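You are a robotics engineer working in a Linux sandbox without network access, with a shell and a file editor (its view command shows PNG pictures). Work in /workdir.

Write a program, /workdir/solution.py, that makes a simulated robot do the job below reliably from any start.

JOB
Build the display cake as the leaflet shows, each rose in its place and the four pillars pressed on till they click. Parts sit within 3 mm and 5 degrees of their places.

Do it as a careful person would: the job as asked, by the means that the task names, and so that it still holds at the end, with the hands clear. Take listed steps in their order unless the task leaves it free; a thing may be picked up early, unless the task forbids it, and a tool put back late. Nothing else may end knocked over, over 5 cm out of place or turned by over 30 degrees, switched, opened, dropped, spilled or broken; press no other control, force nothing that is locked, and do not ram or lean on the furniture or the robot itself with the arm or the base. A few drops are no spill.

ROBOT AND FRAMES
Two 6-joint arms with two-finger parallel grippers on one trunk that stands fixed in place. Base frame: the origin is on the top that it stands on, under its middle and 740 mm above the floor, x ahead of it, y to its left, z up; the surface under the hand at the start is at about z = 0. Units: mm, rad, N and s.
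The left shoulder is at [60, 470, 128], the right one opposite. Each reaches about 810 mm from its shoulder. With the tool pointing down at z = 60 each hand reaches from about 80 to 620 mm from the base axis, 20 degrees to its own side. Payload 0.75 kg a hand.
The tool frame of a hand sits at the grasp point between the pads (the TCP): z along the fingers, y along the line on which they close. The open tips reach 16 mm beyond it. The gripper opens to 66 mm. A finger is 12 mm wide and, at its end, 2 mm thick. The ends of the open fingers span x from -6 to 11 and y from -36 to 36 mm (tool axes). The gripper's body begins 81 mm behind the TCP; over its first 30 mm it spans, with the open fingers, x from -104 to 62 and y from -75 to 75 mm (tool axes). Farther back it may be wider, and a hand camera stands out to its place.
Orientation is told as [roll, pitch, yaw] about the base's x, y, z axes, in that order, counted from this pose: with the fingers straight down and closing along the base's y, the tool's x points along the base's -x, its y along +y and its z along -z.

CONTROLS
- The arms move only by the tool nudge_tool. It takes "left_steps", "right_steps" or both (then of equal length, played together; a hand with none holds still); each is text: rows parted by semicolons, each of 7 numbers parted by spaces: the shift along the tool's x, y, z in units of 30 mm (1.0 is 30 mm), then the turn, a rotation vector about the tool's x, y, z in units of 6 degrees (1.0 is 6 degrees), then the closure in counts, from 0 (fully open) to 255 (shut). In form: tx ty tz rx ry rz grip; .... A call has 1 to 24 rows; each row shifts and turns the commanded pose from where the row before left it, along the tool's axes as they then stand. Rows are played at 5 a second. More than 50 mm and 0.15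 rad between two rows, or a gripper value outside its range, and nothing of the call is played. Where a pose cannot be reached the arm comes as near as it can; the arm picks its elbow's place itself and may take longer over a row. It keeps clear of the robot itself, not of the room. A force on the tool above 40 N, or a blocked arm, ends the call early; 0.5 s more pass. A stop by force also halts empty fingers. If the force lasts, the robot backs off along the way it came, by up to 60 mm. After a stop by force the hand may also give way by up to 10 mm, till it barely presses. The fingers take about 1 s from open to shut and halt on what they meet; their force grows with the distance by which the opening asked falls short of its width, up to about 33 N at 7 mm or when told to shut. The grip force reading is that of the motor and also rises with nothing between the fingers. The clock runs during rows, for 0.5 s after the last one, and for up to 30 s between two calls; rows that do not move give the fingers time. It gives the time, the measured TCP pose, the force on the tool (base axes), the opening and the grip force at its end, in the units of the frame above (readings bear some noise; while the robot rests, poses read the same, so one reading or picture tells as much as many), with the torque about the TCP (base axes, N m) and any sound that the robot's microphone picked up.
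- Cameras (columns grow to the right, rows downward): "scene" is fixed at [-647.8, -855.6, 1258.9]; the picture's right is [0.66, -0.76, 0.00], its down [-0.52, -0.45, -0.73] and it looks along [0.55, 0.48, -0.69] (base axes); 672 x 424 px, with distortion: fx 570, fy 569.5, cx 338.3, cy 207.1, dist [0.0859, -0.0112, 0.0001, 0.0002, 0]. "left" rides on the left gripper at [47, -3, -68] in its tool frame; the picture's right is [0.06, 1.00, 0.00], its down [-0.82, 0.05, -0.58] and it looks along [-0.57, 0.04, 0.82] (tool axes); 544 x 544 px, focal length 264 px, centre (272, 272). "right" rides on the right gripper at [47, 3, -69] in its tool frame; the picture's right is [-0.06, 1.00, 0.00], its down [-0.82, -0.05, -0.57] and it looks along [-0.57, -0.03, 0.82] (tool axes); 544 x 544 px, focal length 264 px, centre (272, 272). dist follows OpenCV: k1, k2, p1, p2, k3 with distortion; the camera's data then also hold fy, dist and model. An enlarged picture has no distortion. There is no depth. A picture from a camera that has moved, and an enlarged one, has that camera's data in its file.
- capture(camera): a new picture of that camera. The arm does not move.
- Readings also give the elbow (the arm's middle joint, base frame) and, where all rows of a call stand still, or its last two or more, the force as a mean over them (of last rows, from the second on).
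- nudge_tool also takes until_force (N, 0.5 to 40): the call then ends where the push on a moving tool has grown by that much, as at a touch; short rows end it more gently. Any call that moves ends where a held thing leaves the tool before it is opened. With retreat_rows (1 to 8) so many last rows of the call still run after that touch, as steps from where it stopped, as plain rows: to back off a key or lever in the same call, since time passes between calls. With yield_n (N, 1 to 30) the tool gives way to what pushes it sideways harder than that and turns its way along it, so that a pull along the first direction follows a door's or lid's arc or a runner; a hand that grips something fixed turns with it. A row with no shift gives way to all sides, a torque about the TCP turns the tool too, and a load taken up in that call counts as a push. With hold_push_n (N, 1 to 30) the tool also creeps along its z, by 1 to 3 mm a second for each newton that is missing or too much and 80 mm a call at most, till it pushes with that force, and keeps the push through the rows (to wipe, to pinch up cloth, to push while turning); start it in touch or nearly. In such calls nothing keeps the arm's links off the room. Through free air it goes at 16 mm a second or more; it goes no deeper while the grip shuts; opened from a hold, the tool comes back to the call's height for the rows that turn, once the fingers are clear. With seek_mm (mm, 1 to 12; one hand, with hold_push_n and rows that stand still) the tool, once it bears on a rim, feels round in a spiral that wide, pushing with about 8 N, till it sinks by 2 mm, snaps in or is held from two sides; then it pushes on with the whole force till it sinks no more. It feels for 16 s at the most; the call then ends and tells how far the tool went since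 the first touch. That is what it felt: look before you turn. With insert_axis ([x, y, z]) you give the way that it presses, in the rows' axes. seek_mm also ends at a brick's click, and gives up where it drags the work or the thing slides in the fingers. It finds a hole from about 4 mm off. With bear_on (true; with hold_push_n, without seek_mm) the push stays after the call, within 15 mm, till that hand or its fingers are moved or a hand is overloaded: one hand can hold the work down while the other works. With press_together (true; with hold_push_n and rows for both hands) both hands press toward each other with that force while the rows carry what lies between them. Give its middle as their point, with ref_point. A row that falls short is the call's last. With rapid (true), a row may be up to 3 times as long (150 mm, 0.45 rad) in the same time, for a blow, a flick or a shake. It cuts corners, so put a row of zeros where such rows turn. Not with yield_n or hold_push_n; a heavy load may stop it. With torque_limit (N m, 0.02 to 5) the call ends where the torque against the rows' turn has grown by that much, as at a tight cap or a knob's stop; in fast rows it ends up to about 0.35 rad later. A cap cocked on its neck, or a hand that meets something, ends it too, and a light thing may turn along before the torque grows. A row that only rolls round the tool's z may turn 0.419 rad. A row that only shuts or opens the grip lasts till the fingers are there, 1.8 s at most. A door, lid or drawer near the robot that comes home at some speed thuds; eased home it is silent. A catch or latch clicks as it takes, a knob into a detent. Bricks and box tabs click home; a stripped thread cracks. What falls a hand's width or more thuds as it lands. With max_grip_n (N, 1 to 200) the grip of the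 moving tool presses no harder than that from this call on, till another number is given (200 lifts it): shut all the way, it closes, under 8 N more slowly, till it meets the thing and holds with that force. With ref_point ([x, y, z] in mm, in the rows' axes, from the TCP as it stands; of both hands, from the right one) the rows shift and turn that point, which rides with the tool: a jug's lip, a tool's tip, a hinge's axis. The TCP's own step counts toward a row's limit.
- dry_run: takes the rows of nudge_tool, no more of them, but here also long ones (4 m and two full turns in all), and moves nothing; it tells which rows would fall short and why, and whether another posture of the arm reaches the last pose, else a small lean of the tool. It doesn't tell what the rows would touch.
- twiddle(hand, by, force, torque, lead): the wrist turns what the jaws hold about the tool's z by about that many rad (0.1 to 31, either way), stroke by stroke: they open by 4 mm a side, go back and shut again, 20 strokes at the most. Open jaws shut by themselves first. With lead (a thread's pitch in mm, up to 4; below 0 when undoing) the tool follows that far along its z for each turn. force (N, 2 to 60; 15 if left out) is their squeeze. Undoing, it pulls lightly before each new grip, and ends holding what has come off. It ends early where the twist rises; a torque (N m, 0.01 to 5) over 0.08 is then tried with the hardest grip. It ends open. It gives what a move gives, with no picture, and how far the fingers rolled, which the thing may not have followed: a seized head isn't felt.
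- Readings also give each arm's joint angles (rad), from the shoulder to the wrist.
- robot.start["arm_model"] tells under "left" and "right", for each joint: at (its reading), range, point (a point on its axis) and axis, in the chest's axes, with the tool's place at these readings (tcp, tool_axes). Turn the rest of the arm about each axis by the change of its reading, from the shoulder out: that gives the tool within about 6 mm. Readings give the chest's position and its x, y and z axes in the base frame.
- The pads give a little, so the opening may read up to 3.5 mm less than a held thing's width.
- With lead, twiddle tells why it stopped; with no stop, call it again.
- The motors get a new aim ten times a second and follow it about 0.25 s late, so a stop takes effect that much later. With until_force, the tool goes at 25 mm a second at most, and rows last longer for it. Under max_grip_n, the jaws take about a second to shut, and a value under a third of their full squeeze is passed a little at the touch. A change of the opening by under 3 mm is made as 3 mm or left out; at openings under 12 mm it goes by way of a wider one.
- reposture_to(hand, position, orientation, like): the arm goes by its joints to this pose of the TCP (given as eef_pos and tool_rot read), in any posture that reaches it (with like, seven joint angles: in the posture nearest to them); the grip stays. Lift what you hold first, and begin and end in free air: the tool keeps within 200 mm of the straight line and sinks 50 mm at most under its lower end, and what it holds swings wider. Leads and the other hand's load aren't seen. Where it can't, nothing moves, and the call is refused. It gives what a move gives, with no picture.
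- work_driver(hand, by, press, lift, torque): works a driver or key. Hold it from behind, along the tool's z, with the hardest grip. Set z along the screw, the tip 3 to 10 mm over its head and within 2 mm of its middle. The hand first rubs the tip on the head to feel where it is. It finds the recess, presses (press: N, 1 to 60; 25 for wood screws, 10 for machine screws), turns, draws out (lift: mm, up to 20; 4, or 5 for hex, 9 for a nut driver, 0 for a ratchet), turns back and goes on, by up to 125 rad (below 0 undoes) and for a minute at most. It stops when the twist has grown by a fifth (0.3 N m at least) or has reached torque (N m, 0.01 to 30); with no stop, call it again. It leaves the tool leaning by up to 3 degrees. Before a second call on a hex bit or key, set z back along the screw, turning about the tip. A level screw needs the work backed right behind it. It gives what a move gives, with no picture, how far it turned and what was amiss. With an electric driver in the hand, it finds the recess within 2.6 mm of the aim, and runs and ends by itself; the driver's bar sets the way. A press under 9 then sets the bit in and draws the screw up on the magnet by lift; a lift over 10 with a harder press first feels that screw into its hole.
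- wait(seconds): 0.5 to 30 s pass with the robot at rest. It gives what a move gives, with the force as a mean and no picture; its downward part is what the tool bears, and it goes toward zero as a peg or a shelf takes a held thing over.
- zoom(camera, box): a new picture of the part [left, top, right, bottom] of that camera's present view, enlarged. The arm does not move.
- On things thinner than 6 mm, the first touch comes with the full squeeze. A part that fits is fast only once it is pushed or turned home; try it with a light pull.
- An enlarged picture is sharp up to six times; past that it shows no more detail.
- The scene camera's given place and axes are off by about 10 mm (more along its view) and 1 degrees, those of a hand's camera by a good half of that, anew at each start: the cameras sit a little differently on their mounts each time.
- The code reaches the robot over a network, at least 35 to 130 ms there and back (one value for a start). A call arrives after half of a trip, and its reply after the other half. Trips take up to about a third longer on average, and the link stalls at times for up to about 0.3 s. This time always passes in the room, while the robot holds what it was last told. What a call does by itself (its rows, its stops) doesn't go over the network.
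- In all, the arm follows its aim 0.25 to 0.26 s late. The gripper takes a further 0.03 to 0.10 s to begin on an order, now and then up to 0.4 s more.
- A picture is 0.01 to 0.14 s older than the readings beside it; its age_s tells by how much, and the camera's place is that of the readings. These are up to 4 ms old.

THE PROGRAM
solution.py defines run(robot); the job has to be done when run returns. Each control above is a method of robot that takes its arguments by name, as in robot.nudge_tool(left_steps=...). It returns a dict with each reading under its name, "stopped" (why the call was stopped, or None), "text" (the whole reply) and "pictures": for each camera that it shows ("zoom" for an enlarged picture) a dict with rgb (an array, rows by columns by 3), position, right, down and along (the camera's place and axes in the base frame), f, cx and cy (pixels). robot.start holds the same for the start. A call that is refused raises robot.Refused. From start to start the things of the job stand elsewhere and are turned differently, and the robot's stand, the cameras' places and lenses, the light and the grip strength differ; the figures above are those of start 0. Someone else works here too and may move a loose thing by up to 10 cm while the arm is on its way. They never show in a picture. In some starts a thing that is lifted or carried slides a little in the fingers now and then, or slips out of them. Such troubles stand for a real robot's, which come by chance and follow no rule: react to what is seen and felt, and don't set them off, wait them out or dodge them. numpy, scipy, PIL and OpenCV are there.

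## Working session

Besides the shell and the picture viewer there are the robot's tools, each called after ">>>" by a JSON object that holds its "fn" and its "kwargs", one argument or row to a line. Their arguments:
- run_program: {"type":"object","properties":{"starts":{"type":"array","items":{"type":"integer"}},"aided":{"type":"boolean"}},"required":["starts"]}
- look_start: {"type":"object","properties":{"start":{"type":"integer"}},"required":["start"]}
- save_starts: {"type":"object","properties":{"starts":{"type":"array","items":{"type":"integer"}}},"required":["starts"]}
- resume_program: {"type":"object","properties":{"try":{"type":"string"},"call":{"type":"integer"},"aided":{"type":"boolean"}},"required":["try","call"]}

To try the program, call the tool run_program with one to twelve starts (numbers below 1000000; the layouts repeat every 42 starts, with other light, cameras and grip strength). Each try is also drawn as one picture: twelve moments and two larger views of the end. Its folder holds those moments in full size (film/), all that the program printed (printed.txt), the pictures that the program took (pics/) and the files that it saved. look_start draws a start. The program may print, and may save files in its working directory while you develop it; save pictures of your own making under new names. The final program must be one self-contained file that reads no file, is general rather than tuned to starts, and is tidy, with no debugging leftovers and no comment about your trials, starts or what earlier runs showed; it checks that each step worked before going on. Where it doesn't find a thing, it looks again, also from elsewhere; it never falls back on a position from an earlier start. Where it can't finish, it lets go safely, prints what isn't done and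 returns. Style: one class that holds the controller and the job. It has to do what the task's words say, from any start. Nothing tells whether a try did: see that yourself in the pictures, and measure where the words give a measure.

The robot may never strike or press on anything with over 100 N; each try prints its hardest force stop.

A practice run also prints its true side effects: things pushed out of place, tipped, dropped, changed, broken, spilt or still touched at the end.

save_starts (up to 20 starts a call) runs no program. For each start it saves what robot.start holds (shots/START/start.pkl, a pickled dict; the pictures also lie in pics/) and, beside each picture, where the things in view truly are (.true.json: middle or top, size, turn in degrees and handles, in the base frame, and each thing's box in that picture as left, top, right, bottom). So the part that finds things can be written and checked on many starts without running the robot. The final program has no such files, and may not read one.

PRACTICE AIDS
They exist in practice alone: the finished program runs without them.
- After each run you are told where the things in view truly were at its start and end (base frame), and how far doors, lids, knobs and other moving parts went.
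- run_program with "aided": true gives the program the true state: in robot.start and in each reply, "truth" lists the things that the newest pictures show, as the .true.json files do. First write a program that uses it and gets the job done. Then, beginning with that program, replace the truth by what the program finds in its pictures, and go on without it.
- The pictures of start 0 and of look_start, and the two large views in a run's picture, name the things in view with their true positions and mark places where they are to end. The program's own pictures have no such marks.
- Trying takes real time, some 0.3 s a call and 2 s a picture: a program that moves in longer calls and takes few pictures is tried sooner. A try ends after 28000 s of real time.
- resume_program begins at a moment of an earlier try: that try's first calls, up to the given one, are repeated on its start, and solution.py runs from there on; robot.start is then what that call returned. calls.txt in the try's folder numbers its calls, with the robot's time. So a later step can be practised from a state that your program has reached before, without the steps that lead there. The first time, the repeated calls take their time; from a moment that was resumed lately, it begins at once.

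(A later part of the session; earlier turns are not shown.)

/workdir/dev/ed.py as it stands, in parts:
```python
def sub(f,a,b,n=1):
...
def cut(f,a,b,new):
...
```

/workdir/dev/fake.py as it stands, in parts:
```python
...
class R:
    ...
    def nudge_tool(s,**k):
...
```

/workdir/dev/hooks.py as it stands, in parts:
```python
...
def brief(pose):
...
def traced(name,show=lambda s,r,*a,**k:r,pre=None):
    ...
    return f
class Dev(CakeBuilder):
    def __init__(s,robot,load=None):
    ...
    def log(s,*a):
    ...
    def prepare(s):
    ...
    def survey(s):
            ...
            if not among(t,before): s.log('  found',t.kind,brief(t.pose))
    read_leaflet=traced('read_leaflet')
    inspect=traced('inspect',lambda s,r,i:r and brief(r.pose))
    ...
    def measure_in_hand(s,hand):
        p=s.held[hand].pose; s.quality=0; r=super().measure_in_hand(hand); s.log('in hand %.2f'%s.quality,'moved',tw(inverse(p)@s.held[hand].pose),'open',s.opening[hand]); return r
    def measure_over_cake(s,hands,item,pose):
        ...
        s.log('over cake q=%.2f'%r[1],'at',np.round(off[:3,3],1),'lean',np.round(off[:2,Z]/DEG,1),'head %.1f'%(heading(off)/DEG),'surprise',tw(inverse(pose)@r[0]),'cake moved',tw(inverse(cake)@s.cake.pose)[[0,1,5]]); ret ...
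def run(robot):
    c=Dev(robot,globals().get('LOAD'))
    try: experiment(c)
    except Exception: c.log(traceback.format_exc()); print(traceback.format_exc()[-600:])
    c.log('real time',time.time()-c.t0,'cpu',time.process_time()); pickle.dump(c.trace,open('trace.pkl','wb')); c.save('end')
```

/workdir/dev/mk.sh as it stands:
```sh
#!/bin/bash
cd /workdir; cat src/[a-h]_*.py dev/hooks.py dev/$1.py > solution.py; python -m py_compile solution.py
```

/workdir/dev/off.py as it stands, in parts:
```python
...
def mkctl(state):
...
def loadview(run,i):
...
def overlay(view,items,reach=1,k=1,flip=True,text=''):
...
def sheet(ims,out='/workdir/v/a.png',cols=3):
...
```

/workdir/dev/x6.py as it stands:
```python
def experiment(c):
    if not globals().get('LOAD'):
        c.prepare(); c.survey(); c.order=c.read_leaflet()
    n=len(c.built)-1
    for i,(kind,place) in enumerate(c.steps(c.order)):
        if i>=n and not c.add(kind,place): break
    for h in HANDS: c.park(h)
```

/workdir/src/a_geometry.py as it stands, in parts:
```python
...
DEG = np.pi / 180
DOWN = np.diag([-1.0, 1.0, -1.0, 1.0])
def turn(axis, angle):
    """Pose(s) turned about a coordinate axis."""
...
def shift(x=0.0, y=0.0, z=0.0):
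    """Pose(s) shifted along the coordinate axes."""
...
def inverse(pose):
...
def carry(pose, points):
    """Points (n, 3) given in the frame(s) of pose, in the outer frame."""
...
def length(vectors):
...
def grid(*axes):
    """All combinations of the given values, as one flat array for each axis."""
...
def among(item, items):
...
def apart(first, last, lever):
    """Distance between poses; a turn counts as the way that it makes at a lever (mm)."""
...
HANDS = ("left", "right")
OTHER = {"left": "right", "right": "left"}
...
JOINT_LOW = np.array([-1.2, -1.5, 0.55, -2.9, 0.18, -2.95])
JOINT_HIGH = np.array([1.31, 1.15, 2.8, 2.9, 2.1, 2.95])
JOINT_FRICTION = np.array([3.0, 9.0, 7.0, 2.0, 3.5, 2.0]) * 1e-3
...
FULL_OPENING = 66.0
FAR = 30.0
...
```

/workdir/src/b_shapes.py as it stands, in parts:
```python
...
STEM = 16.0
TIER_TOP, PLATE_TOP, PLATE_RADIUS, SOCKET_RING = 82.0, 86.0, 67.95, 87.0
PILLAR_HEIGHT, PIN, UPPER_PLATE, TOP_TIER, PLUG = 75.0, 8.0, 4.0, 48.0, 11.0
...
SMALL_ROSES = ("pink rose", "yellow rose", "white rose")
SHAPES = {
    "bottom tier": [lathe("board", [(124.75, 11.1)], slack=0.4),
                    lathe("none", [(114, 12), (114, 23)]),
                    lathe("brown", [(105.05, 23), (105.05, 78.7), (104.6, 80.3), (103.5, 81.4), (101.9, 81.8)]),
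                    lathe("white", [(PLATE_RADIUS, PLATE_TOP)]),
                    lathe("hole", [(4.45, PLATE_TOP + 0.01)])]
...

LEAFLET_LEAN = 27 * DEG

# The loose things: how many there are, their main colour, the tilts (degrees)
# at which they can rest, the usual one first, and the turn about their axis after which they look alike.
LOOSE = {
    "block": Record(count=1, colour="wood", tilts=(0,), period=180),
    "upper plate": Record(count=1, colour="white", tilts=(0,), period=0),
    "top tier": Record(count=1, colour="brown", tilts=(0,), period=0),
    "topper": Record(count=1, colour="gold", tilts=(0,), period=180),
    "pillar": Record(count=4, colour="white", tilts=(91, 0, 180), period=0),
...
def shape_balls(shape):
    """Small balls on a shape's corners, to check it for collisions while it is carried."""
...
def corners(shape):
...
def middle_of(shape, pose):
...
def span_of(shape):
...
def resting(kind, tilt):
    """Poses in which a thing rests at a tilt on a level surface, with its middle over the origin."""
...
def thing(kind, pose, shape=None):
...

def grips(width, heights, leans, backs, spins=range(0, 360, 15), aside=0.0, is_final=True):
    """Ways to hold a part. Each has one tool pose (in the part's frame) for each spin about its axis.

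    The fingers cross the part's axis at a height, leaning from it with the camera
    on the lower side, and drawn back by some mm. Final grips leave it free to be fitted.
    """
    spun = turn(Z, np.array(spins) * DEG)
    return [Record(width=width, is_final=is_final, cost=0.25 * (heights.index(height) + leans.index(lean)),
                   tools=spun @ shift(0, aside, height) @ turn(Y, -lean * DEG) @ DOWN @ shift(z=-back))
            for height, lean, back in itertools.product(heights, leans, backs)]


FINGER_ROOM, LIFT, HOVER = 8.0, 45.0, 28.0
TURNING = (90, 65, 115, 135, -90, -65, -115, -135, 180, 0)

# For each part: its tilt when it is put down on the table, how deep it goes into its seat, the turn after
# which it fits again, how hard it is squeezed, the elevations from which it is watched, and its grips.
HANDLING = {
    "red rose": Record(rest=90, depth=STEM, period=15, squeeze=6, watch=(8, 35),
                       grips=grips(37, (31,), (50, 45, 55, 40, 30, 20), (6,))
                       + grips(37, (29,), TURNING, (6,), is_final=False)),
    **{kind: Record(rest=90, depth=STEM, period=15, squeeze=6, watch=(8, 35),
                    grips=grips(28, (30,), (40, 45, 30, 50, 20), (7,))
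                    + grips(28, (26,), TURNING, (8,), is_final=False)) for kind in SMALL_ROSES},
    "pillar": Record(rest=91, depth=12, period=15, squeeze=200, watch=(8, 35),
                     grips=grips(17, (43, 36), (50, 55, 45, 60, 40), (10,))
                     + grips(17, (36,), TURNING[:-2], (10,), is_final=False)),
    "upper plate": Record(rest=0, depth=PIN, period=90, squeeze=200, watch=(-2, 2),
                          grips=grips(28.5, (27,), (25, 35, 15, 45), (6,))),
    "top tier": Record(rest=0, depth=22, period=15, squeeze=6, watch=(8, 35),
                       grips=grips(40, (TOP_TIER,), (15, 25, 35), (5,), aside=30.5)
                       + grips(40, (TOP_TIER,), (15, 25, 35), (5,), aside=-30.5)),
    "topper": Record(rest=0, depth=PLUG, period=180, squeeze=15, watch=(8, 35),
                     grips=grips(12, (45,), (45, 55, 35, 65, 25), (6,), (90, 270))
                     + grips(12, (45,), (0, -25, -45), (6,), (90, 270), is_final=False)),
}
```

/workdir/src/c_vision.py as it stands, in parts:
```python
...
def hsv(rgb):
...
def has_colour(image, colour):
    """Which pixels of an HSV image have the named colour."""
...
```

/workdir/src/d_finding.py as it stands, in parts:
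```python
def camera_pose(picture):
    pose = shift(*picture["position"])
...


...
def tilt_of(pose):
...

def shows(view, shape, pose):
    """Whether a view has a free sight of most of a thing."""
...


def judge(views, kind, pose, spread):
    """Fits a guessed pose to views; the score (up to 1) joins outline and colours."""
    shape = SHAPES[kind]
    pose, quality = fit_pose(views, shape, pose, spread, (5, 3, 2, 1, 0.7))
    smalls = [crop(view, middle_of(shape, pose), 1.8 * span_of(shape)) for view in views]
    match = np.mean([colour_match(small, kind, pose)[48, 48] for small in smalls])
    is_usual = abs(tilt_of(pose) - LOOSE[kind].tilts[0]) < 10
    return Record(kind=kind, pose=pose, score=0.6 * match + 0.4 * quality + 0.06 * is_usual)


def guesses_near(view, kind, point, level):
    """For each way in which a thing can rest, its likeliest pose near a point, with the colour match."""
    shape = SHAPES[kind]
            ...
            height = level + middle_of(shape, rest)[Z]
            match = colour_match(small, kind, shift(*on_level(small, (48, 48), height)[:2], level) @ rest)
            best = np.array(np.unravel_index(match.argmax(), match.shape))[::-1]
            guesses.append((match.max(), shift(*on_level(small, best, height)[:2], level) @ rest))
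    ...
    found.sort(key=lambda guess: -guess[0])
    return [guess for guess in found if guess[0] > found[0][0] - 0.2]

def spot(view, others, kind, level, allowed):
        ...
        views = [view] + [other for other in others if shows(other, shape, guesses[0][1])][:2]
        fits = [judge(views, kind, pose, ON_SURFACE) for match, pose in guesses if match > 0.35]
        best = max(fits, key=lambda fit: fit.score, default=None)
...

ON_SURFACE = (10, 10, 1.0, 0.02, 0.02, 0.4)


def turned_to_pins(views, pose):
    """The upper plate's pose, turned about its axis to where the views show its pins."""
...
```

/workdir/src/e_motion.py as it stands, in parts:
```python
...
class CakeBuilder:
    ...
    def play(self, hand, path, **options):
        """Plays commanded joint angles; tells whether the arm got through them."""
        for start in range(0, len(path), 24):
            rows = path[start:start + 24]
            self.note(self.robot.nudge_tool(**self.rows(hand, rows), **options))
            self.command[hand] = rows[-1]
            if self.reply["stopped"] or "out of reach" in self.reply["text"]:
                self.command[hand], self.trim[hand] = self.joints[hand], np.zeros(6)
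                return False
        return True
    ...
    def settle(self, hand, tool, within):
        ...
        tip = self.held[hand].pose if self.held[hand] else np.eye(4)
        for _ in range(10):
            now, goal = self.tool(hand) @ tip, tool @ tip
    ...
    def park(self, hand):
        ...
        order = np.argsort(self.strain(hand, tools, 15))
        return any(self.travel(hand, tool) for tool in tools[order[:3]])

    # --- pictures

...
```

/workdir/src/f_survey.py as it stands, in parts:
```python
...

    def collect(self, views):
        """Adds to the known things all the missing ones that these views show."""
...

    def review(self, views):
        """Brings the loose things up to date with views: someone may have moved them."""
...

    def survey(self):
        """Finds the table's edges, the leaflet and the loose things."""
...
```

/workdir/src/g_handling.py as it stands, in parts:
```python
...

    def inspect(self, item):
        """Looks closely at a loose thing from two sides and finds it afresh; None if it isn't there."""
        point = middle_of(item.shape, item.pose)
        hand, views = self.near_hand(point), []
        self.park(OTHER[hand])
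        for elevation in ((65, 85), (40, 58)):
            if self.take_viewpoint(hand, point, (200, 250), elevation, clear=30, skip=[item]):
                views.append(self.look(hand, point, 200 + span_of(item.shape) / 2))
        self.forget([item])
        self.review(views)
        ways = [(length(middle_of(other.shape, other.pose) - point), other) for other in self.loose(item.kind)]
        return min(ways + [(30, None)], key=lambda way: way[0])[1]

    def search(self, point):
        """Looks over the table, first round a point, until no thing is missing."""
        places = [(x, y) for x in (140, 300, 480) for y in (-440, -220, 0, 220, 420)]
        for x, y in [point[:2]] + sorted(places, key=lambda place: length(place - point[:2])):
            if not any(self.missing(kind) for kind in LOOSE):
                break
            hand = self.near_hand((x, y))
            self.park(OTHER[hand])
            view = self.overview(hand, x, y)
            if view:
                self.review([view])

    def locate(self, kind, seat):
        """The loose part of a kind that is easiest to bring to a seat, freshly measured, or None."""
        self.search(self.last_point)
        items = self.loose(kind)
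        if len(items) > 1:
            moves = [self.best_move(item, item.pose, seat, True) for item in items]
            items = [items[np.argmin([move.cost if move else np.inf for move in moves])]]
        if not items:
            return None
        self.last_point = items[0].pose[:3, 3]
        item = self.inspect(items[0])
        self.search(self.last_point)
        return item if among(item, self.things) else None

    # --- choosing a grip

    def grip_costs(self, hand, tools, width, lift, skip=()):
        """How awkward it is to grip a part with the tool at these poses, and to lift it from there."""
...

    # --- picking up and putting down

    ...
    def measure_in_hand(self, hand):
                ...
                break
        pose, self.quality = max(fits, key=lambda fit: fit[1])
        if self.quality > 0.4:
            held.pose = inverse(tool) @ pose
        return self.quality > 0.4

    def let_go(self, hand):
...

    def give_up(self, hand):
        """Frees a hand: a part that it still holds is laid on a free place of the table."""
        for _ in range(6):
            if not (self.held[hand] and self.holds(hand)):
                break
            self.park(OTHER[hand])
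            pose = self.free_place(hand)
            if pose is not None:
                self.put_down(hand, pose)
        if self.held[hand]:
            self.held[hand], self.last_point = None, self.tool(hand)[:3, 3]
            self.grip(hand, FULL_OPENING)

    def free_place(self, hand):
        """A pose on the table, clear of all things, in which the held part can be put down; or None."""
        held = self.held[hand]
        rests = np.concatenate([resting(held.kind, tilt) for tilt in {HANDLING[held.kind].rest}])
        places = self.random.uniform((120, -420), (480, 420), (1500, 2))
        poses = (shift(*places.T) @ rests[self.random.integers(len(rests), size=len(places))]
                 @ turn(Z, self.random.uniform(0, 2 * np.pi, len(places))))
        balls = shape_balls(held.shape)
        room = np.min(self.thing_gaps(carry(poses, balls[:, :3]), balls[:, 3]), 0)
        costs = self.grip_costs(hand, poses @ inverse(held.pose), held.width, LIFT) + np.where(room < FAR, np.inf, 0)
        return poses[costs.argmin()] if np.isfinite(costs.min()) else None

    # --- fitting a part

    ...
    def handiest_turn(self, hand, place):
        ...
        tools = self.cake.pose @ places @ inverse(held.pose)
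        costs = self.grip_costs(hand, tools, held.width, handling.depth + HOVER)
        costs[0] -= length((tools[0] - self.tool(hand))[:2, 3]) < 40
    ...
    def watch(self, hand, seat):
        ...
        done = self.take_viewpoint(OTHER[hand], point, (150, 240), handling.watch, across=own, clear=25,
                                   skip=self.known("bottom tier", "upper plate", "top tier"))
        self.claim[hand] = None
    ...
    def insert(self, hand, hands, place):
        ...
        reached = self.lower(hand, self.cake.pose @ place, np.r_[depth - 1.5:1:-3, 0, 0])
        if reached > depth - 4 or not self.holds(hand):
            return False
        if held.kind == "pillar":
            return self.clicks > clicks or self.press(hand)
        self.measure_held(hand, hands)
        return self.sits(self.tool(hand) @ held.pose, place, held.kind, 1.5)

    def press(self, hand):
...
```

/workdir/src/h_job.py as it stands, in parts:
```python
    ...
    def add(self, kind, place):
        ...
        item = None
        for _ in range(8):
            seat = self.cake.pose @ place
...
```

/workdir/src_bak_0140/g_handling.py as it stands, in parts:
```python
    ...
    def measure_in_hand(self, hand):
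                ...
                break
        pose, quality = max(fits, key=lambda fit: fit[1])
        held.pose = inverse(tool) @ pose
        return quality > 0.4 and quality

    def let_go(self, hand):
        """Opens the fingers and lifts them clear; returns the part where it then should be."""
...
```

```bash
cd /workdir; cp -r src src_bak_0330; python3 - <<'E'
import sys; sys.path.insert(0,'dev')
from ed import sub,cut
s=open('src/b_shapes.py').read()
s=s[:s.index('def grips(')]+'''def grips(width, heights, leans, backs, spins=range(0, 360, 15), aside=0.0, is_final=True):
    """A family of ways to hold a part, each with one tool pose (in the part's frame) for each spin about its axis.

    The fingers cross the part's axis at a height, leaning from it with the camera on the lower side,
    and drawn back by some mm. The first values are preferred. Final grips leave the part free to be fitted.
    """
    height, lean, back = (values[:, None] for values in grid(heights, leans, backs))
    ranks = grid(range(len(heights)), np.minimum(range(len(leans)), 4), range(len(backs)))
    return Record(width=width, is_final=is_final, costs=0.25 * sum(ranks),
                  tools=turn(Z, np.array(spins) * DEG) @ shift(0, aside, height) @ turn(Y, -lean * DEG) @ DOWN
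                  @ shift(z=-back))


FINGER_ROOM, LIFT, HOVER = 8.0, 45.0, 28.0
ACROSS = (90, -90, 75, 105, -75, -105, 60, 120, -60, -120, 135, -135, 45, -45)
ALONG = (180, 0, 155, -155, 25, -25)
FINE = range(0, 360, 5)

# For each part: its tilt when it is put down on the table, how deep it goes into its seat, the turn after
# which it fits again, how hard it is squeezed, the elevations from which it is watched, and its grips.
HANDLING = {
    "red rose": Record(rest=90, depth=STEM, period=15, squeeze=6, watch=(8, 35), grips=[
        grips(37, (31,), (50, 45, 55, 40, 30, 20), (6,)),
        grips(37, (29,), ACROSS + ALONG, (6, 9), is_final=False)]),
    **{kind: Record(rest=90, depth=STEM, period=15, squeeze=6, watch=(8, 35), grips=[
        grips(28, (30,), (40, 45, 30, 50, 20), (7,)),
        grips(28, (26,), ACROSS + ALONG, (8, 11), is_final=False)]) for kind in SMALL_ROSES},
    "pillar": Record(rest=91, depth=12, period=15, squeeze=200, watch=(8, 35), grips=[
        grips(17, (43, 36), (50, 55, 45, 60, 40), (10,)),
        grips(17, (36, 22, 52), ACROSS, (10, 13), FINE, is_final=False)]),
    "upper plate": Record(rest=0, depth=PIN, period=90, squeeze=200, watch=(-2, 2), grips=[
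        grips(28.5, (27,), (25, 35, 15, 45), (6,))]),
    "top tier": Record(rest=0, depth=22, period=15, squeeze=6, watch=(8, 35), grips=[
        grips(40, (TOP_TIER,), (15, 25, 35), (5,), aside=aside) for aside in (30.5, -30.5)]),
    "topper": Record(rest=0, depth=PLUG, period=180, squeeze=15, watch=(8, 35), grips=[
        grips(12, (45,), (45, 55, 35, 65, 25), (6,), (90, 270)),
        grips(12, (45,), (0, -25, -45, -65), (6,), (90, 270), is_final=False),
        grips(44.7, (50.4,), (45, 55, 35, 65, -45, -55, -35, -65), (6, 9), (0, 180), is_final=False)]),
}

'''
s=s.replace('''"topper": Record(count=1, colour="gold", tilts=(0,), period=180)''','''"topper": Record(count=1, colour="gold", tilts=(0, 108), period=180)''')
open('src/b_shapes.py','w').write(s)

s=open('src/g_handling.py').read()
a=s.index('    def grip_costs('); b=s.index('    # --- picking up and putting down')
s=s[:a]+'''    def grip_costs(self, hand, tools, width, lift, skip=(), least=1.5):
        """How awkward it is to grip a part with the tool at these poses, and to lift it from there."""
        options = dict(opening=min(width + 2 * FINGER_ROOM, FULL_OPENING), skip=skip, least=least)
        costs = self.strain(hand, tools, **options)
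        free = np.isfinite(costs)
        if free.any():
            costs[free] += 0.5 * self.strain(hand, shift(z=lift) @ tools[free], **options)
            for barred in self.barred[hand]:
                costs[free] += 1 / (1e-3 + (apart(barred, tools[free], 50) / 20) ** 4)
        return costs

    def takes(self, item, source, is_final):
        """The best ways to pick a part up from a pose, for each hand and family of grips."""
        found = []
        for hand, family in itertools.product(HANDS, HANDLING[item.kind].grips):
            if is_final and not family.is_final:
                continue
            costs = family.costs[:, None] + self.grip_costs(hand, source @ family.tools, family.width, LIFT, [item])
            ways = [way for way in np.argsort(costs.min(1))[:16] if np.isfinite(costs[way].min())]
            if ways:
                found.append(Record(hand=hand, width=family.width, tools=family.tools[ways], costs=costs[ways].min(1),
                                    grips=family.tools[ways, costs[ways].argmin(1)], is_final=is_final))
        return found

    def best_move(self, item, takes, target):
        """Of these ways to pick a part up, the best one to bring it to a pose; or None."""
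        moves, lift = [], HANDLING[item.kind].depth + HOVER
        for take in takes:
            costs = take.costs[:, None] + self.grip_costs(take.hand, target @ take.tools, take.width, lift, [item])
            way, spin = np.unravel_index(costs.argmin(), costs.shape)
            moves.append(Record(hand=take.hand, width=take.width, grip=take.grips[way], is_final=take.is_final,
                                target=target @ take.tools[way, spin] @ inverse(take.grips[way]), cost=costs.min()))
        return min((move for move in moves if move.cost < 50), key=lambda move: move.cost, default=None)

    def direct_move(self, item, source, seat):
        return self.best_move(item, self.takes(item, source, True), seat)

    def free_poses(self, item, tilt, count):
        """Some random poses in which a part rests at a tilt on the table, clear of all other things."""
        rests, balls = resting(item.kind, tilt), shape_balls(item.shape)
        poses = shift(*self.random.uniform((120, -420), (480, 420), (count, 2)).T) @ self.random.choice(rests, count)
        return poses[np.min(self.thing_gaps(carry(poses, balls[:, :3]), balls[:, 3], [item]), 0) >= FAR]

    def detour(self, item, seat):
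        """A move to a free place on the table from which the part can be brought to its seat, or None."""
        takes, moves = self.takes(item, item.pose, False), []
        poses = self.free_poses(item, HANDLING[item.kind].rest, 400) if takes else []
        for pose in sorted(poses, key=lambda pose: pose[Y, 3] * item.pose[Y, 3] < 0):
            second = self.direct_move(item, pose, seat)
            first = second and self.best_move(item, takes, pose)
            if first:
                first.cost += second.cost
                moves.append(first)
            if len(moves) == 5:
                break
        return min(moves, key=lambda move: move.cost, default=None)

    def plan(self, item, seat):
        """The next move for a part: straight to its seat, or first to a better pose on the table."""
        self.barred = {hand: [] for hand in HANDS}
        for _ in range(12):
            move = self.direct_move(item, item.pose, seat) or self.detour(item, seat)
            if not move:
                break
            self.park(OTHER[move.hand])
            self.grip(move.hand, move.width + 2 * FINGER_ROOM)
            tool = item.pose @ move.grip
            if self.permits(move.hand, shift(z=[150, LIFT, -1.5]) @ tool):
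                return move
            self.barred[move.hand].append(tool)
        return None

'''+s[b:]
a=s.index('    def give_up('); b=s.index('    # --- fitting a part')
s=s[:a]+'''    def give_up(self, hand):
        """Frees a hand: a part that it still holds is laid on a free place of the table."""
        for _ in range(6):
            if not (self.held[hand] and self.holds(hand)):
                break
            self.park(OTHER[hand])
            pose = self.free_place(hand)
            if pose is not None:
                self.put_down(hand, pose)
        if self.held[hand]:
            self.last_point = self.tool(hand)[:3, 3]
            self.forget([self.let_go(hand)])

    def free_place(self, hand):
        """A pose on the table, clear of all things, in which the held part can be put down; or None."""
        held, handling = self.held[hand], HANDLING[self.held[hand].kind]
        for tilt in (handling.rest, *LOOSE[held.kind].tilts):
            poses = self.free_poses(held, tilt, 200)[:, None] @ turn(Z, np.arange(0, 360, handling.period) * DEG)
            poses = poses.reshape(-1, 4, 4)
            costs = self.grip_costs(hand, poses @ inverse(held.pose), held.width, LIFT, least=0.5)
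            if np.isfinite(costs).any():
                return poses[costs.argmin()]
        return None

'''+s[b:]
s=s.replace("moves = [self.best_move(item, item.pose, seat, True) for item in items]","moves = [self.direct_move(item, item.pose, seat) for item in items]")
s=s.replace("costs = self.grip_costs(hand, tools, held.width, handling.depth + HOVER)","costs = self.grip_costs(hand, tools, held.width, handling.depth + HOVER, least=-0.5)")
s=s.replace('''        pose, self.quality = max(fits, key=lambda fit: fit[1])
        if self.quality > 0.4:
            held.pose = inverse(tool) @ pose
        return self.quality > 0.4
''','''        pose, quality = max(fits, key=lambda fit: fit[1])
        if quality > 0.4:
            held.pose = inverse(tool) @ pose
        return quality > 0.4
''')
open('src/g_handling.py','w').write(s)
sub('dev/hooks.py',"s.quality=0; r=super().measure_in_hand(hand); s.log('in hand %.2f'%s.quality,","r=super().measure_in_hand(hand); s.log('in hand',r,'%.2f'%LASTQ[0],")
sub('dev/hooks.py',"class Dev(","LASTQ=[0]; _fit_pose=fit_pose\ndef fit_pose(*a,**k):\n    r=_fit_pose(*a,**k); LASTQ[0]=r[1]; return r\nclass Dev(")
sub('src/a_geometry.py','[1.31, 1.15','[1.33, 1.15')
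sub('src/e_motion.py','''        return any(self.travel(hand, tool) for tool in tools[order[:3]])

    # --- pictures''','''        if not any(self.travel(hand, tool) for tool in tools[order[:3]]):
            return False
        if self.closure[hand] and not self.held[hand]:
            self.grip(hand, FULL_OPENING)
        return True

    # --- pictures''')
E
cat > dev/t35.py <<'E'
exec(open('/workdir/dev/off.py').read())
c=mkctl(pickle.load(open('/workdir/runs/020_start0/step8.pkl','rb'))[0])
it=c.loose('pillar')[0]; seat=c.cake.pose@shift(-36,-36,PLATE_TOP)
def show(m): return m and (m.hand,m.is_final,round(m.cost,1),'tool dir',np.round((it.pose@m.grip)[:3,2],2),np.round(m.grip[:3,3],1),np.round(m.target[:3,3]))
t=time.time(); print(show(c.direct_move(it,it.pose,seat)),time.time()-t); print(show(c.detour(it,seat)),time.time()-t)
# map of feasibility
for x,y in ((30,-110),(30,-150),(30,-200),(30,-260),(60,-100),(60,-150),(60,-200),(60,-280),(90,-60),(90,-120),(90,-200),(90,-300),(110,0),(110,-70),(140,-340),(180,-430)):
    row=[]
    for r in resting('pillar',91):
        it.pose=shift(x,y)@r; T=c.takes(it,it.pose,False); row.append('%4.0f'%min([t.costs.min() for t in T],default=np.inf))
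    print('%4d %4d'%(x,y),''.join(row))
print(time.time()-t)
c,v=loadview('020_start1',74); print(c.free_place('left'))
E
python3 dev/t35.py
```

```text
None 0.016062021255493164
('right', False, np.float64(5.5), 'tool dir', array([-0.3 ,  0.28, -0.91]), array([-11.8,  -4.3,  18.6]), array([ 283., -284.,   13.])) 0.6030442714691162
  30 -110    2   4 inf inf inf inf   4   3   3   3   4 inf inf inf inf   4   3   2
  30 -150    2   3 inf inf inf inf   4   3   3   3   3   6 inf inf inf   4   2   2
  30 -200    2   2   4 inf inf inf   4   3   2   2   3   4 inf inf inf   4   2   1
  30 -260    1   2   3 inf   3 inf   4   3   2   2   2   3   4   4   5   4   3   2
  60 -100    3   3   5 inf inf   5   3   3   2   3   3   4 inf inf inf   3   2   2
  60 -150    1   3   4 inf   3   4   3   2   2   2   3   4   4 inf   4   2   2   1
  60 -200    1   2   2   3   3   3   3   2   2   2   2   3   3   3   3   3   1   1
  60 -280    1   1   2   3   2   2   3   3   2   2   2   2   3   2   3   3   3   1
  90  -60    3   4   5 inf   4   4   3   3   3   3   4   5 inf inf   4   2   3   3
  90 -120    3   3   4   3   3   3   2   2   2   3   3   3   3   3   3   2   1   1
  90 -200    1   1   2   2   2   2   2   2   2   2   2   3   2   2   3   2   1   1
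  90 -300    1   1   1   2   2   2   2   2   2   2   2   2   2   2   2   2   2   1
 110    0  inf   5   6 inf   6   7 inf inf   7   9   6   6   8   6   7 inf inf   6
 110  -70    3   4   4   4   4   3   3   3   3   3   4   4   4   4   3   2   3   3
 140 -340    1   1   1   1   1   1   1   1   1   2   2   2   2   2   1   2   1   1
 180 -430    2   1   2   3   4 inf inf   3   2   2   2   2   2   3 inf inf   4   2
42.8026659488678
[[  0.71  -0.71   0.   475.5 ]
 [  0.71   0.71   0.   313.7 ]
 [  0.     0.     1.     0.  ]
 [  0.     0.     0.     1.  ]]
```

```bash
cd /workdir; python3 - <<'E'
import sys; sys.path.insert(0,'dev')
from ed import sub,cut
f='src/d_finding.py'
sub(f,'''def shows(view''','''def outline_match(view, kind, pose):
    """How well a thing's outline matches the edges in a small view, for each shift of its image."""
    def directions(image, faint):
        across, down = (cv2.Sobel(image, -1, *order) for order in ((1, 0), (0, 1)))
        return np.array([across ** 2 - down ** 2, 2 * across * down]) / (across ** 2 + down ** 2 + faint ** 2)

    seen = directions(np.log(view.rgb.mean(2, dtype=float) + 25), 0.25) * ~view.hidden
    drawn = directions(cv2.GaussianBlur(1.0 * (draw(view, SHAPES[kind], pose)[0] >= 0), (0, 0), 0.7), 1.5)
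    return sum(cv2.filter2D(edges, -1, template, borderType=cv2.BORDER_CONSTANT)
               for edges, template in zip(seen, drawn)) / (np.hypot(*drawn).sum() + 1)


def shows(view''')
sub(f,'''def judge(views, kind, pose, spread):
    """Fits a guessed pose to views; the score (up to 1) joins outline and colours."""
    shape = SHAPES[kind]
    pose, quality = fit_pose(views, shape, pose, spread, (5, 3, 2, 1, 0.7))
''','''def judge(views, kind, pose, spread):
    """Fits a guessed pose to views; the score (up to 1) joins outline and colours."""
    shape = SHAPES[kind]
    pose, quality = fit_pose(views, shape, pose, spread, (9, 7) * (spread is LEANING) + (5, 3, 2, 1, 0.7))
''')
sub(f,"score=0.6 * match + 0.4 * quality + 0.06 * is_usual)","score=max(0.6 * match + 0.4 * quality, quality - 0.1) + 0.06 * is_usual)")
sub(f,'''def guesses_near(view, kind, point, level):
    """For each way in which a thing can rest, its likeliest pose near a point, with the colour match."""''','''def guesses_near(view, kind, point, level):
    """For each way in which a thing can rest, its likeliest poses near a point, with how well they match."""''')
sub(f,'''            match = colour_match(small, kind, shift(*on_level(small, (48, 48), height)[:2], level) @ rest)
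''','''            centred = shift(*on_level(small, (48, 48), height)[:2], level) @ rest
            match = colour_match(small, kind, centred) + 0.6 * outline_match(small, kind, centred)
''')
sub(f,"if guess[0] > found[0][0] - 0.2]","if guess[0] > found[0][0] - 0.3]")
sub(f,"if match > 0.35]","if match > 0.45]")
sub(f,'''ON_SURFACE = (10, 10, 1.0, 0.02, 0.02, 0.4)


''','')
sub(f,'''def camera_pose(''','''# How far a guessed pose may be off, for a thing that rests on a level surface and for one that may not.
ON_SURFACE = (10, 10, 1.0, 0.02, 0.02, 0.4)
LEANING = (10, 10, 6, 0.25, 0.25, 0.4)


def camera_pose(''')

f='src/f_survey.py'
cut(f,'    def review(self, views):','    def survey(self):','''    def showing(self, views, item):
        """Those of the views that have a free sight of a thing, with a mark on what is in front of it."""
        middle = middle_of(item.shape, item.pose)
        masked = [self.mask(view, middle, [item]) for view in views
                  if abs(project(view, middle)[0] / len(view.rgb) - 0.5).max() < 0.5]
        return [view for view in masked if shows(view, item.shape, item.pose)]

    def collect_near(self, views, kind, points):
        """Adds a missing thing that lies on or leans against others, near one of some points of their surfaces."""
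        bare = [self.mask(view, skip=self.known("bottom tier", "upper plate", "top tier", "block")) for view in views]
        guesses = [guess for point in points for view in bare
                   for guess in guesses_near(view, kind, point + (0, 0, 15), point[Z])[:3]]
        fits = []
        for _, pose in sorted(guesses, key=lambda guess: -guess[0])[:40]:
            masked = self.showing(views, thing(kind, pose))
            if len(masked) > 1:
                fits.append(judge(masked, kind, pose, LEANING))
        self.adopt([fit for fit in fits if fit.score > 0.55])

    def review(self, views):
        """Brings the loose things up to date with views: someone may have moved them."""
        for item in self.loose():
            masked = self.showing(views, item)
            if masked:
                fit = judge(masked, item.kind, item.pose, ON_SURFACE)
                item.pose = fit.pose
                if fit.score < 0.5:
                    self.forget([item])
        self.collect(views)

''')
cut(f,'    def collect(self, views):','    def showing(','''    def adopt(self, fits):
        """Adds the best of these finds to the known things, as long as such things are missing."""
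        for fit in sorted(fits, key=lambda fit: -fit.score):
            middle = middle_of(SHAPES[fit.kind], fit.pose)
            if self.missing(fit.kind) and all(length(middle - middle_of(item.shape, item.pose)) > 18
                                              for item in self.loose() + self.known(fit.kind)):
                self.things.append(thing(fit.kind, fit.pose))

    def collect(self, views):
        """Adds to the known things all the missing ones that these views show on the table."""
        for kind in filter(self.missing, LOOSE):
            masked = [self.mask(view, skip=self.known("unknown")) for view in views]
            self.adopt([fit for i, view in enumerate(masked)
                        for fit in spot(view, masked[:i] + masked[i + 1:], kind, 0, self.on_table)])

''')
f='src/g_handling.py'
cut(f,'    def inspect(self, item):','    # --- choosing a grip','''    def inspect(self, item):
        """Looks closely at a loose thing from two sides and finds it afresh; None if it isn't there."""
        point, level = middle_of(item.shape, item.pose), carry(item.pose, corners(item.shape))[:, Z].min()
        hand, views = self.near_hand(point), []
        self.park(OTHER[hand])
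        for elevation in ((65, 85), (40, 58)):
            if self.take_viewpoint(hand, point, (200, 250), elevation, clear=30, skip=[item]):
                views.append(self.look(hand, point, 200 + span_of(item.shape) / 2))
        self.forget([item])
        if level < 30:
            self.review(views)
        if self.missing(item.kind):
            self.collect_near(views, item.kind, [np.r_[point[:2], level + rise] for rise in (0, 12, 24)])
        ways = [(length(middle_of(other.shape, other.pose) - point), other) for other in self.loose(item.kind)]
        return min(ways + [(30, None)], key=lambda way: way[0])[1]

    def search_table(self, point):
        """Looks over the table, first round a point, until no thing is missing."""
        places = [(x, y) for x in (140, 300, 480) for y in (-440, -220, 0, 220, 420)]
        for x, y in [point[:2]] + sorted(places, key=lambda place: length(place - point[:2])):
            if not any(self.missing(kind) for kind in LOOSE):
                break
            hand = self.near_hand((x, y))
            self.park(OTHER[hand])
            view = self.overview(hand, x, y)
            if view:
                self.review([view])

    def search_cake(self, kind, seat):
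        """Looks over the cake for a part that was dropped on it or left at its seat."""
        middle, views, points = np.r_[self.cake.pose[:2, 3], max(seat[Z, 3], PLATE_TOP)], [], [seat[:3, 3]]
        for hand in HANDS:
            self.park(OTHER[hand])
            for elevation in ((60, 80), (30, 45)):
                if self.take_viewpoint(hand, middle, (260, 320), elevation, clear=80, skip=self.built):
                    views.append(self.look(hand, middle, 340))
        spots = np.stack(grid(*[np.arange(-3, 4) * span_of(SHAPES[kind]) * 0.9] * 2, [0]), 1)
        for item in filter(lambda item: item.kind in TOPS, self.built):
            height, radius = TOPS[item.kind]
            points += list(carry(item.pose, spots[length(spots) < radius] + (0, 0, height)))
        self.collect_near(views, kind, points)

    def locate(self, kind, seat):
        """The loose part of a kind that is easiest to bring to a seat, freshly measured, or None."""
        if self.missing(kind) and length((self.last_point - self.cake.pose[:3, 3])[:2]) < 170:
            self.search_cake(kind, seat)
        self.search_table(self.last_point)
        if self.missing(kind):
            self.search_cake(kind, seat)
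        items = self.loose(kind)
        if len(items) > 1:
            moves = [self.direct_move(item, item.pose, seat) for item in items]
            items = [items[np.argmin([(move.cost if move else 50) - (item.pose[Z, 3] > 50) * 100
                                      for item, move in zip(items, moves)])]]
        if not items:
            return None
        self.last_point = items[0].pose[:3, 3]
        item = self.inspect(items[0])
        if item:
            self.search_table(self.last_point)
        return item if among(item, self.things) else None

''')
sub(f,'''        if reached > depth - 4 or not self.holds(hand):
            return False
        if held.kind == "pillar":
            return self.clicks > clicks or self.press(hand)
        self.measure_held(hand, hands)
        return self.sits(self.tool(hand) @ held.pose, place, held.kind, 1.5)
''','''        is_in = reached < depth - 4 and self.holds(hand)
        if held.kind == "pillar":
            return self.clicks > clicks or (is_in and self.press(hand))
        return (is_in and np.isfinite(self.measure_held(hand, hands))
                and self.sits(self.tool(hand) @ held.pose, place, held.kind, 1.5))
''')
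sub('src/f_survey.py','skip=self.known("bottom tier", "upper plate", "top tier", "block"))','skip=self.known(*TOPS, "block"))')
sub(f,'skip=self.known("bottom tier", "upper plate", "top tier"))','skip=self.known(*TOPS))')
sub('src/b_shapes.py','''LEAFLET_LEAN = 27 * DEG
''','''LEAFLET_LEAN = 27 * DEG
# The cake's level surfaces: their heights over each part's origin, and their radii.
TOPS = {"bottom tier": (TIER_TOP + 2, 110), "upper plate": (PIN + UPPER_PLATE, 70), "top tier": (TOP_TIER, 50)}
''')
sub('src/e_motion.py','''        for start in range(0, len(path), 24):
            rows = path[start:start + 24]
            self.note(self.robot.nudge_tool(**self.rows(hand, rows), **options))
''','''        for start in range(0, len(path), 24):
            rows = path[start:start + 24]
            try:
                self.note(self.robot.nudge_tool(**self.rows(hand, rows), **options))
            except self.robot.Refused:
                return False
''')
s=open('src/h_job.py').read()
s=s.replace('for _ in range(8):','for _ in range(10):')
s=s.rstrip('\n')+'''

    def build(self):
        """Does the job, step by step; returns what isn't done."""
        if not self.prepare():
            return "all of it, since the bottom tier wasn't found"
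        if not any(self.survey() for _ in range(3)):
            return "all of it, since the leaflet wasn't found"
        order = self.read_leaflet()
        if not order:
            return "all of it, since the leaflet couldn't be read"
        for kind, place in self.steps(order):
            if not self.add(kind, place):
                return f"fitting the {kind}, and the steps after it"
        return None

    def run(self):
        """Builds the cake, then frees the hands and draws them back."""
        try:
            undone = self.build()
        except self.robot.Refused as refusal:
            undone = f"the rest of the job, since the robot refused a call ({refusal})"
        for hand in HANDS:
            self.give_up(hand)
            self.park(hand)
        print(f"Not done: {undone}." if undone else "The cake is built.")

'''
open('src/h_job.py','w').write(s)
open('src/z_run.py','w').write('''
def run(robot):
    CakeBuilder(robot).run()
''')
open('dev/x6.py','w').write('''PATIENCE=20; TOUGH=True
def experiment(c):
    if not globals().get('LOAD'): return c.run()
    n=len(c.built)-1
    for i,(kind,place) in enumerate(c.steps(['pink rose','yellow rose','white rose'])):
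        if i>=n and not c.add(kind,place): break
    for h in HANDS: c.give_up(h); c.park(h)
''')
sub('dev/hooks.py',"    read_leaflet=traced(","""    def collect_near(s,views,kind,points):
        before=s.loose(); t=time.process_time(); super().collect_near(views,kind,points)
        s.log('collect_near',kind,len(views),len(points),[brief(t.pose) for t in s.loose() if not among(t,before)],'%.0fs'%(time.process_time()-t))
    read_leaflet=traced(""")
E
cat dev/mk.sh dev/ed.py; grep -n "collect\|survey" dev/t*.py | head
```

```text
#!/bin/bash
cd /workdir; cat src/[a-h]_*.py dev/hooks.py dev/$1.py > solution.py; python -m py_compile solution.py
def sub(f,a,b,n=1):
    f='/workdir/'+f; s=open(f).read(); assert s.count(a)>=1,(f,a); open(f,'w').write(s.replace(a,b) if n==0 else s.replace(a,b,n))
def cut(f,a,b,new):
    f='/workdir/'+f; s=open(f).read(); i=s.index(a); j=s.index(b,i) if b else len(s); open(f,'w').write(s[:i]+new+s[j:])
dev/t18.py:10:    c.table=pickle.load(open('/workdir/runs/%s/survey.pkl'%run,'rb'))[0]['table']
dev/t18.py:11:    c.things+=[t for t in pickle.load(open('/workdir/runs/%s/survey.pkl'%run,'rb'))[0]['things'] if t.kind=="leaflet"]; c.things[-1].shape=SHAPES["leaflet"]
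dev/t18.py:12:    t=time.time(); c.collect(views); print(k,time.time()-t)
dev/t18.py:15:    st=pickle.load(open('/workdir/runs/%s/survey.pkl'%run,'rb'))[0]; c.joints=st['joints']
dev/t19.py:12:    st=pickle.load(open('/workdir/runs/%s/survey.pkl'%run,'rb'))[0]; c.table=st['table']; c.things+=[t for t in st['things'] if t.kind=='leaflet']
dev/t19.py:13:    c.collect(views)
dev/t29.py:1:import re,sys,numpy as np,collections
dev/t29.py:2:R=collections.defaultdict(list)
dev/t9.py:8:  c.collect(vs); print(time.time()-t,[(t.kind,middle_of(t.shape,t.pose).round()) for t in c.known(*LOOSE)])
```

```bash
cd /workdir; cat > dev/t36.py <<'E'
exec(open('/workdir/dev/off.py').read())
import os,re
NAME={'red paste rose':'red rose','pink paste rose':'pink rose','yellow paste rose':'yellow rose','white paste rose':'white rose','heart topper':'topper','cake pillar':'pillar','flower block':'block','upper plate':'upper plate','top tier':'top tier'}
def truth(k):
    T={}
    for f in glob.glob(f'/workdir/shots/{k%42}/pics/*.true.json'):
        for t in json.load(open(f))['things']:
            if t['name'] in NAME: T[(NAME[t['name']],tuple(t['centre']))]=t
    return T
for run in sys.argv[1:]:
    cal=pickle.load(open(f'/workdir/runs/{run}/cal.pkl','rb'))[0]; sv=pickle.load(open(f'/workdir/runs/{run}/survey.pkl','rb'))[0]
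    views=[loadview(run,i)[1] for i in range(cal['nv'],sv['nv'])]
    c=mkctl(cal); c.table=sv['table']; c.joints=sv['joints']; c.things+=[t for t in sv['things'] if t.kind=='leaflet']
    views=[c.mask(v,skip=c.known('unknown')) for v in views]
    t=time.time(); c.collect(views); T=truth(int(re.search(r'start(\d+)',run)[1])); out=[]
    for it in c.loose():
        m=middle_of(it.shape,it.pose); d,tt=min([(length(m-np.array(p)),tt['tilt']) for (k,p),tt in T.items() if k==it.kind]+[(999,0)])
        if d>4 or abs(tilt_of(it.pose)-tt)>12: out.append((it.kind,np.round(m),'d %.0f tilt %.0f/%.0f'%(d,tilt_of(it.pose),tt)))
    print(run,'%.0fs'%(time.time()-t),'missing',[k for k in LOOSE if c.missing(k)],out)
E
python3 dev/t36.py 020_start0 020_start1 020_start3 020_start5 020_start13 019_start2
```

```text
020_start0 15s missing [] [('block', array([268., 279.,  11.]), 'd 5 tilt 2/0'), ('upper plate', array([ 377., -211.,   17.]), 'd 5 tilt 0/0'), ('top tier', array([380., 213.,  24.]), 'd 5 tilt 1/0'), ('topper', array([440., 402.,  31.]), 'd 7 tilt 1/0'), ('pillar', array([ 358., -326.,   11.]), 'd 5 tilt 91/91'), ('red rose', array([491., 222.,  21.]), 'd 6 tilt 91/90'), ('pink rose', array([ 90., 338.,  18.]), 'd 4 tilt 0/0'), ('yellow rose', array([390., 324.,  18.]), 'd 6 tilt 0/0')]
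020_start1 42s missing [] [('white rose', array([586.,  89.,  12.]), 'd 19 tilt 55/0')]
020_start3 51s missing [] [('upper plate', array([ 369., -382.,   17.]), 'd 6 tilt 0/0'), ('topper', array([ 218., -691.,   31.]), 'd 757 tilt 0/0'), ('pillar', array([ 222., -331.,   13.]), 'd 5 tilt 91/91'), ('pillar', array([ 303., -512.,   12.]), 'd 6 tilt 91/91'), ('pillar', array([ 110., -216.,   12.]), 'd 4 tilt 91/91'), ('yellow rose', array([ 61., 219.,  12.]), 'd 17 tilt 55/0')]
020_start5 23s missing [] [('block', array([324., 228.,  13.]), 'd 5 tilt 1/0'), ('upper plate', array([ 437., -306.,   18.]), 'd 8 tilt 0/0'), ('top tier', array([474., 182.,  24.]), 'd 6 tilt 0/0'), ('topper', array([129., 271.,  32.]), 'd 5 tilt 0/0'), ('pillar', array([ 393., -464.,   13.]), 'd 9 tilt 91/91'), ('pillar', array([ 223., -330.,   12.]), 'd 8 tilt 91/91'), ('pillar', array([ 286., -503.,   12.]), 'd 8 tilt 91/91'), ('pillar', array([ 294., -252.,   12.]), 'd 7 tilt 91/91'), ('red rose', array([480., 344.,  20.]), 'd 6 tilt 90/90'), ('pink rose', array([134.,  -4.,  19.]), 'd 6 tilt 0/0'), ('yellow rose', array([448., 443.,  18.]), 'd 5 tilt 0/0'), ('white rose', array([424., 287.,  18.]), 'd 6 tilt 0/0')]
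020_start13 14s missing [] [('upper plate', array([ 406., -472.,   18.]), 'd 5 tilt 0/0'), ('top tier', array([571., 129.,  25.]), 'd 5 tilt 0/0'), ('topper', array([525., 283.,  31.]), 'd 5 tilt 1/0'), ('pillar', array([ 473., -340.,   12.]), 'd 5 tilt 91/91'), ('pillar', array([ 234., -437.,   13.]), 'd 5 tilt 91/91'), ('pillar', array([ 124., -340.,   12.]), 'd 4 tilt 91/91'), ('pillar', array([ 288., -296.,   12.]), 'd 4 tilt 91/91'), ('pink rose', array([214., 141.,  18.]), 'd 5 tilt 0/0'), ('yellow rose', array([143., 297.,  18.]), 'd 5 tilt 0/0'), ('white rose', array([194., 228.,  18.]), 'd 4 tilt 0/0')]Traceback (most recent call last):
  File "/workdir/dev/t36.py", line 11, in <module>
    cal=pickle.load(open(f'/workdir/runs/{run}/cal.pkl','rb'))[0]; sv=pickle.load(open(f'/workdir/runs/{run}/survey.pkl','rb'))[0]
                    ~~~~^^^^^^^^^^^^^^^^^^^^^^^^^^^^^^^^^^^^^
FileNotFoundError: [Errno 2] No such file or directory: '/workdir/runs/019_start2/cal.pkl'
```

```bash
cd /workdir; sed -n 5,21p runs/020_start3/log.txt | cut -c1-140; cat > dev/t37.py <<'E'
exec(open('/workdir/dev/off.py').read())
run,kind=sys.argv[1:3]
cal=pickle.load(open(f'/workdir/runs/{run}/cal.pkl','rb'))[0]; sv=pickle.load(open(f'/workdir/runs/{run}/survey.pkl','rb'))[0]
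views=[loadview(run,i)[1] for i in range(cal['nv'],sv['nv'])]
c=mkctl(cal); c.table=sv['table']; c.joints=sv['joints']; c.things+=[t for t in sv['things'] if t.kind in('leaflet','block','top tier','upper plate')]
views=[c.mask(v,skip=c.known('unknown')) for v in views]; ims=[]
for i,v in enumerate(views):
    for f in spot(v,views[:i]+views[i+1:],kind,0,c.on_table):
        m=middle_of(SHAPES[kind],f.pose); print(i,np.round(m),'tilt %.0f score %.2f'%(tilt_of(f.pose),f.score),[j for j,o in enumerate(views) if shows(o,SHAPES[kind],f.pose)])
        ims.append(overlay(crop(v,m,150,250),[(SHAPES[kind],f.pose)],1,text='%d %.2f'%(i,f.score)))
sheet(ims,cols=5)
E
python3 dev/t37.py 020_start3 topper
```

```text
[75 132 v22] SAVED cal
[108 179 v30] survey True [-125. -895.  895.  575.]
[108 179 v30]    leaflet [ 632. -276.   79.] [ 456.3 -276.9   -0.1] tilt 27.0 az 0 head 0.4
[108 179 v30]    block [270. 224.  11.] [270.  223.9  -1. ] tilt 0.5 az -164 head -0.5
[108 179 v30]    upper plate [ 369. -382.   17.] [ 369.3 -382.5   -0.1] tilt 0.2 az 86 head -5.1
[108 179 v30]    top tier [516. 224.  23.] [515.9 224.3  -0.6] tilt 0.2 az -165 head -5.9
[108 179 v30]    topper [ 217. -687.   31.] [ 217.3 -686.9    0.1] tilt 0.2 az -3 head 63.3
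[108 179 v30]    pillar [ 222. -331.   13.] [ 245.6 -301.7   13.1] tilt 90.7 az -129 head 49.3
[108 179 v30]    pillar [ 303. -512.   12.] [ 281.2 -542.3   12.2] tilt 90.7 az 55 head -125.7
[108 179 v30]    pillar [ 283. -235.   12.] [ 259.  -206.3   12.8] tilt 91.3 az -49 head 130.5
[108 179 v30]    pillar [ 110. -216.   12.] [ 122.4 -251.5   12.6] tilt 91.0 az 109 head -71.0
[108 179 v30]    red rose [241. 409.  21.] [240.6 409.2  42.8] tilt 179.7 az 128 head 179.4
[108 179 v30]    pink rose [388. 129.  18.] [387.5 128.6  -0. ] tilt 0.0 az 0 head -7.6
[108 179 v30]    yellow rose [ 76. 227.  18.] [ 76.2 226.8  -0. ] tilt 0.0 az 149 head 0.7
[108 179 v30]    white rose [133. 111.  18.] [133.3 110.7  -0.1] tilt 0.2 az 30 head -1.1
[108 179 v30] SAVED survey
[111 212 v31] read_leaflet ['pink rose', 'yellow rose', 'white rose'] 
6 [ 219. -692.   31.] tilt 0 score 0.52 [6]
6 [ 218. -692.   31.] tilt 0 score 0.50 [6]
6 [ 218. -691.   31.] tilt 0 score 0.51 [6]
6 [ 218. -691.   31.] tilt 0 score 0.53 [6]
```

```bash
cd /workdir; grep -h "survey True" runs/*/log.txt | cut -c1-80; cat > dev/t38.py <<'E'
exec(open('/workdir/dev/t36.py').read().split('for run in')[0])
run=sys.argv[1]; print([p for k,p in truth(int(run.split('start')[1])) if k=='topper'])
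cal=pickle.load(open(f'/workdir/runs/{run}/cal.pkl','rb'))[0]; sv=pickle.load(open(f'/workdir/runs/{run}/survey.pkl','rb'))[0]
ims=[]
for i in range(cal['nv'],sv['nv']):
    v=loadview(run,i)[1]; im=np.clip(v.rgb,0,255).astype(np.uint8); m=has_colour(hsv(v.rgb),'table'); e=m&~ndimage.binary_erosion(m); im[e]=(255,0,0)
    ims.append(cv2.resize(im,None,fx=.65,fy=.65,interpolation=cv2.INTER_AREA)[::-1,::-1])
sheet(ims,cols=4)
E
python3 dev/t38.py 020_start3
```

```text
[106 191 v31] survey True [-115. -625.  675.  635.]
[106 196 v30] survey True [ -65. -575.  725.  685.]
[106 196 v31] survey True [-115. -625.  675.  635.]
[109 192 v31] survey True [ -65. -675.  725.  575.]
[103 192 v30] survey True [ -65. -685.  735.  585.]
[108 179 v30] survey True [-125. -895.  895.  575.]
[106 198 v30] survey True [ -65. -675.  735.  585.]
[(501.0, 11.0, 31.0)]
```

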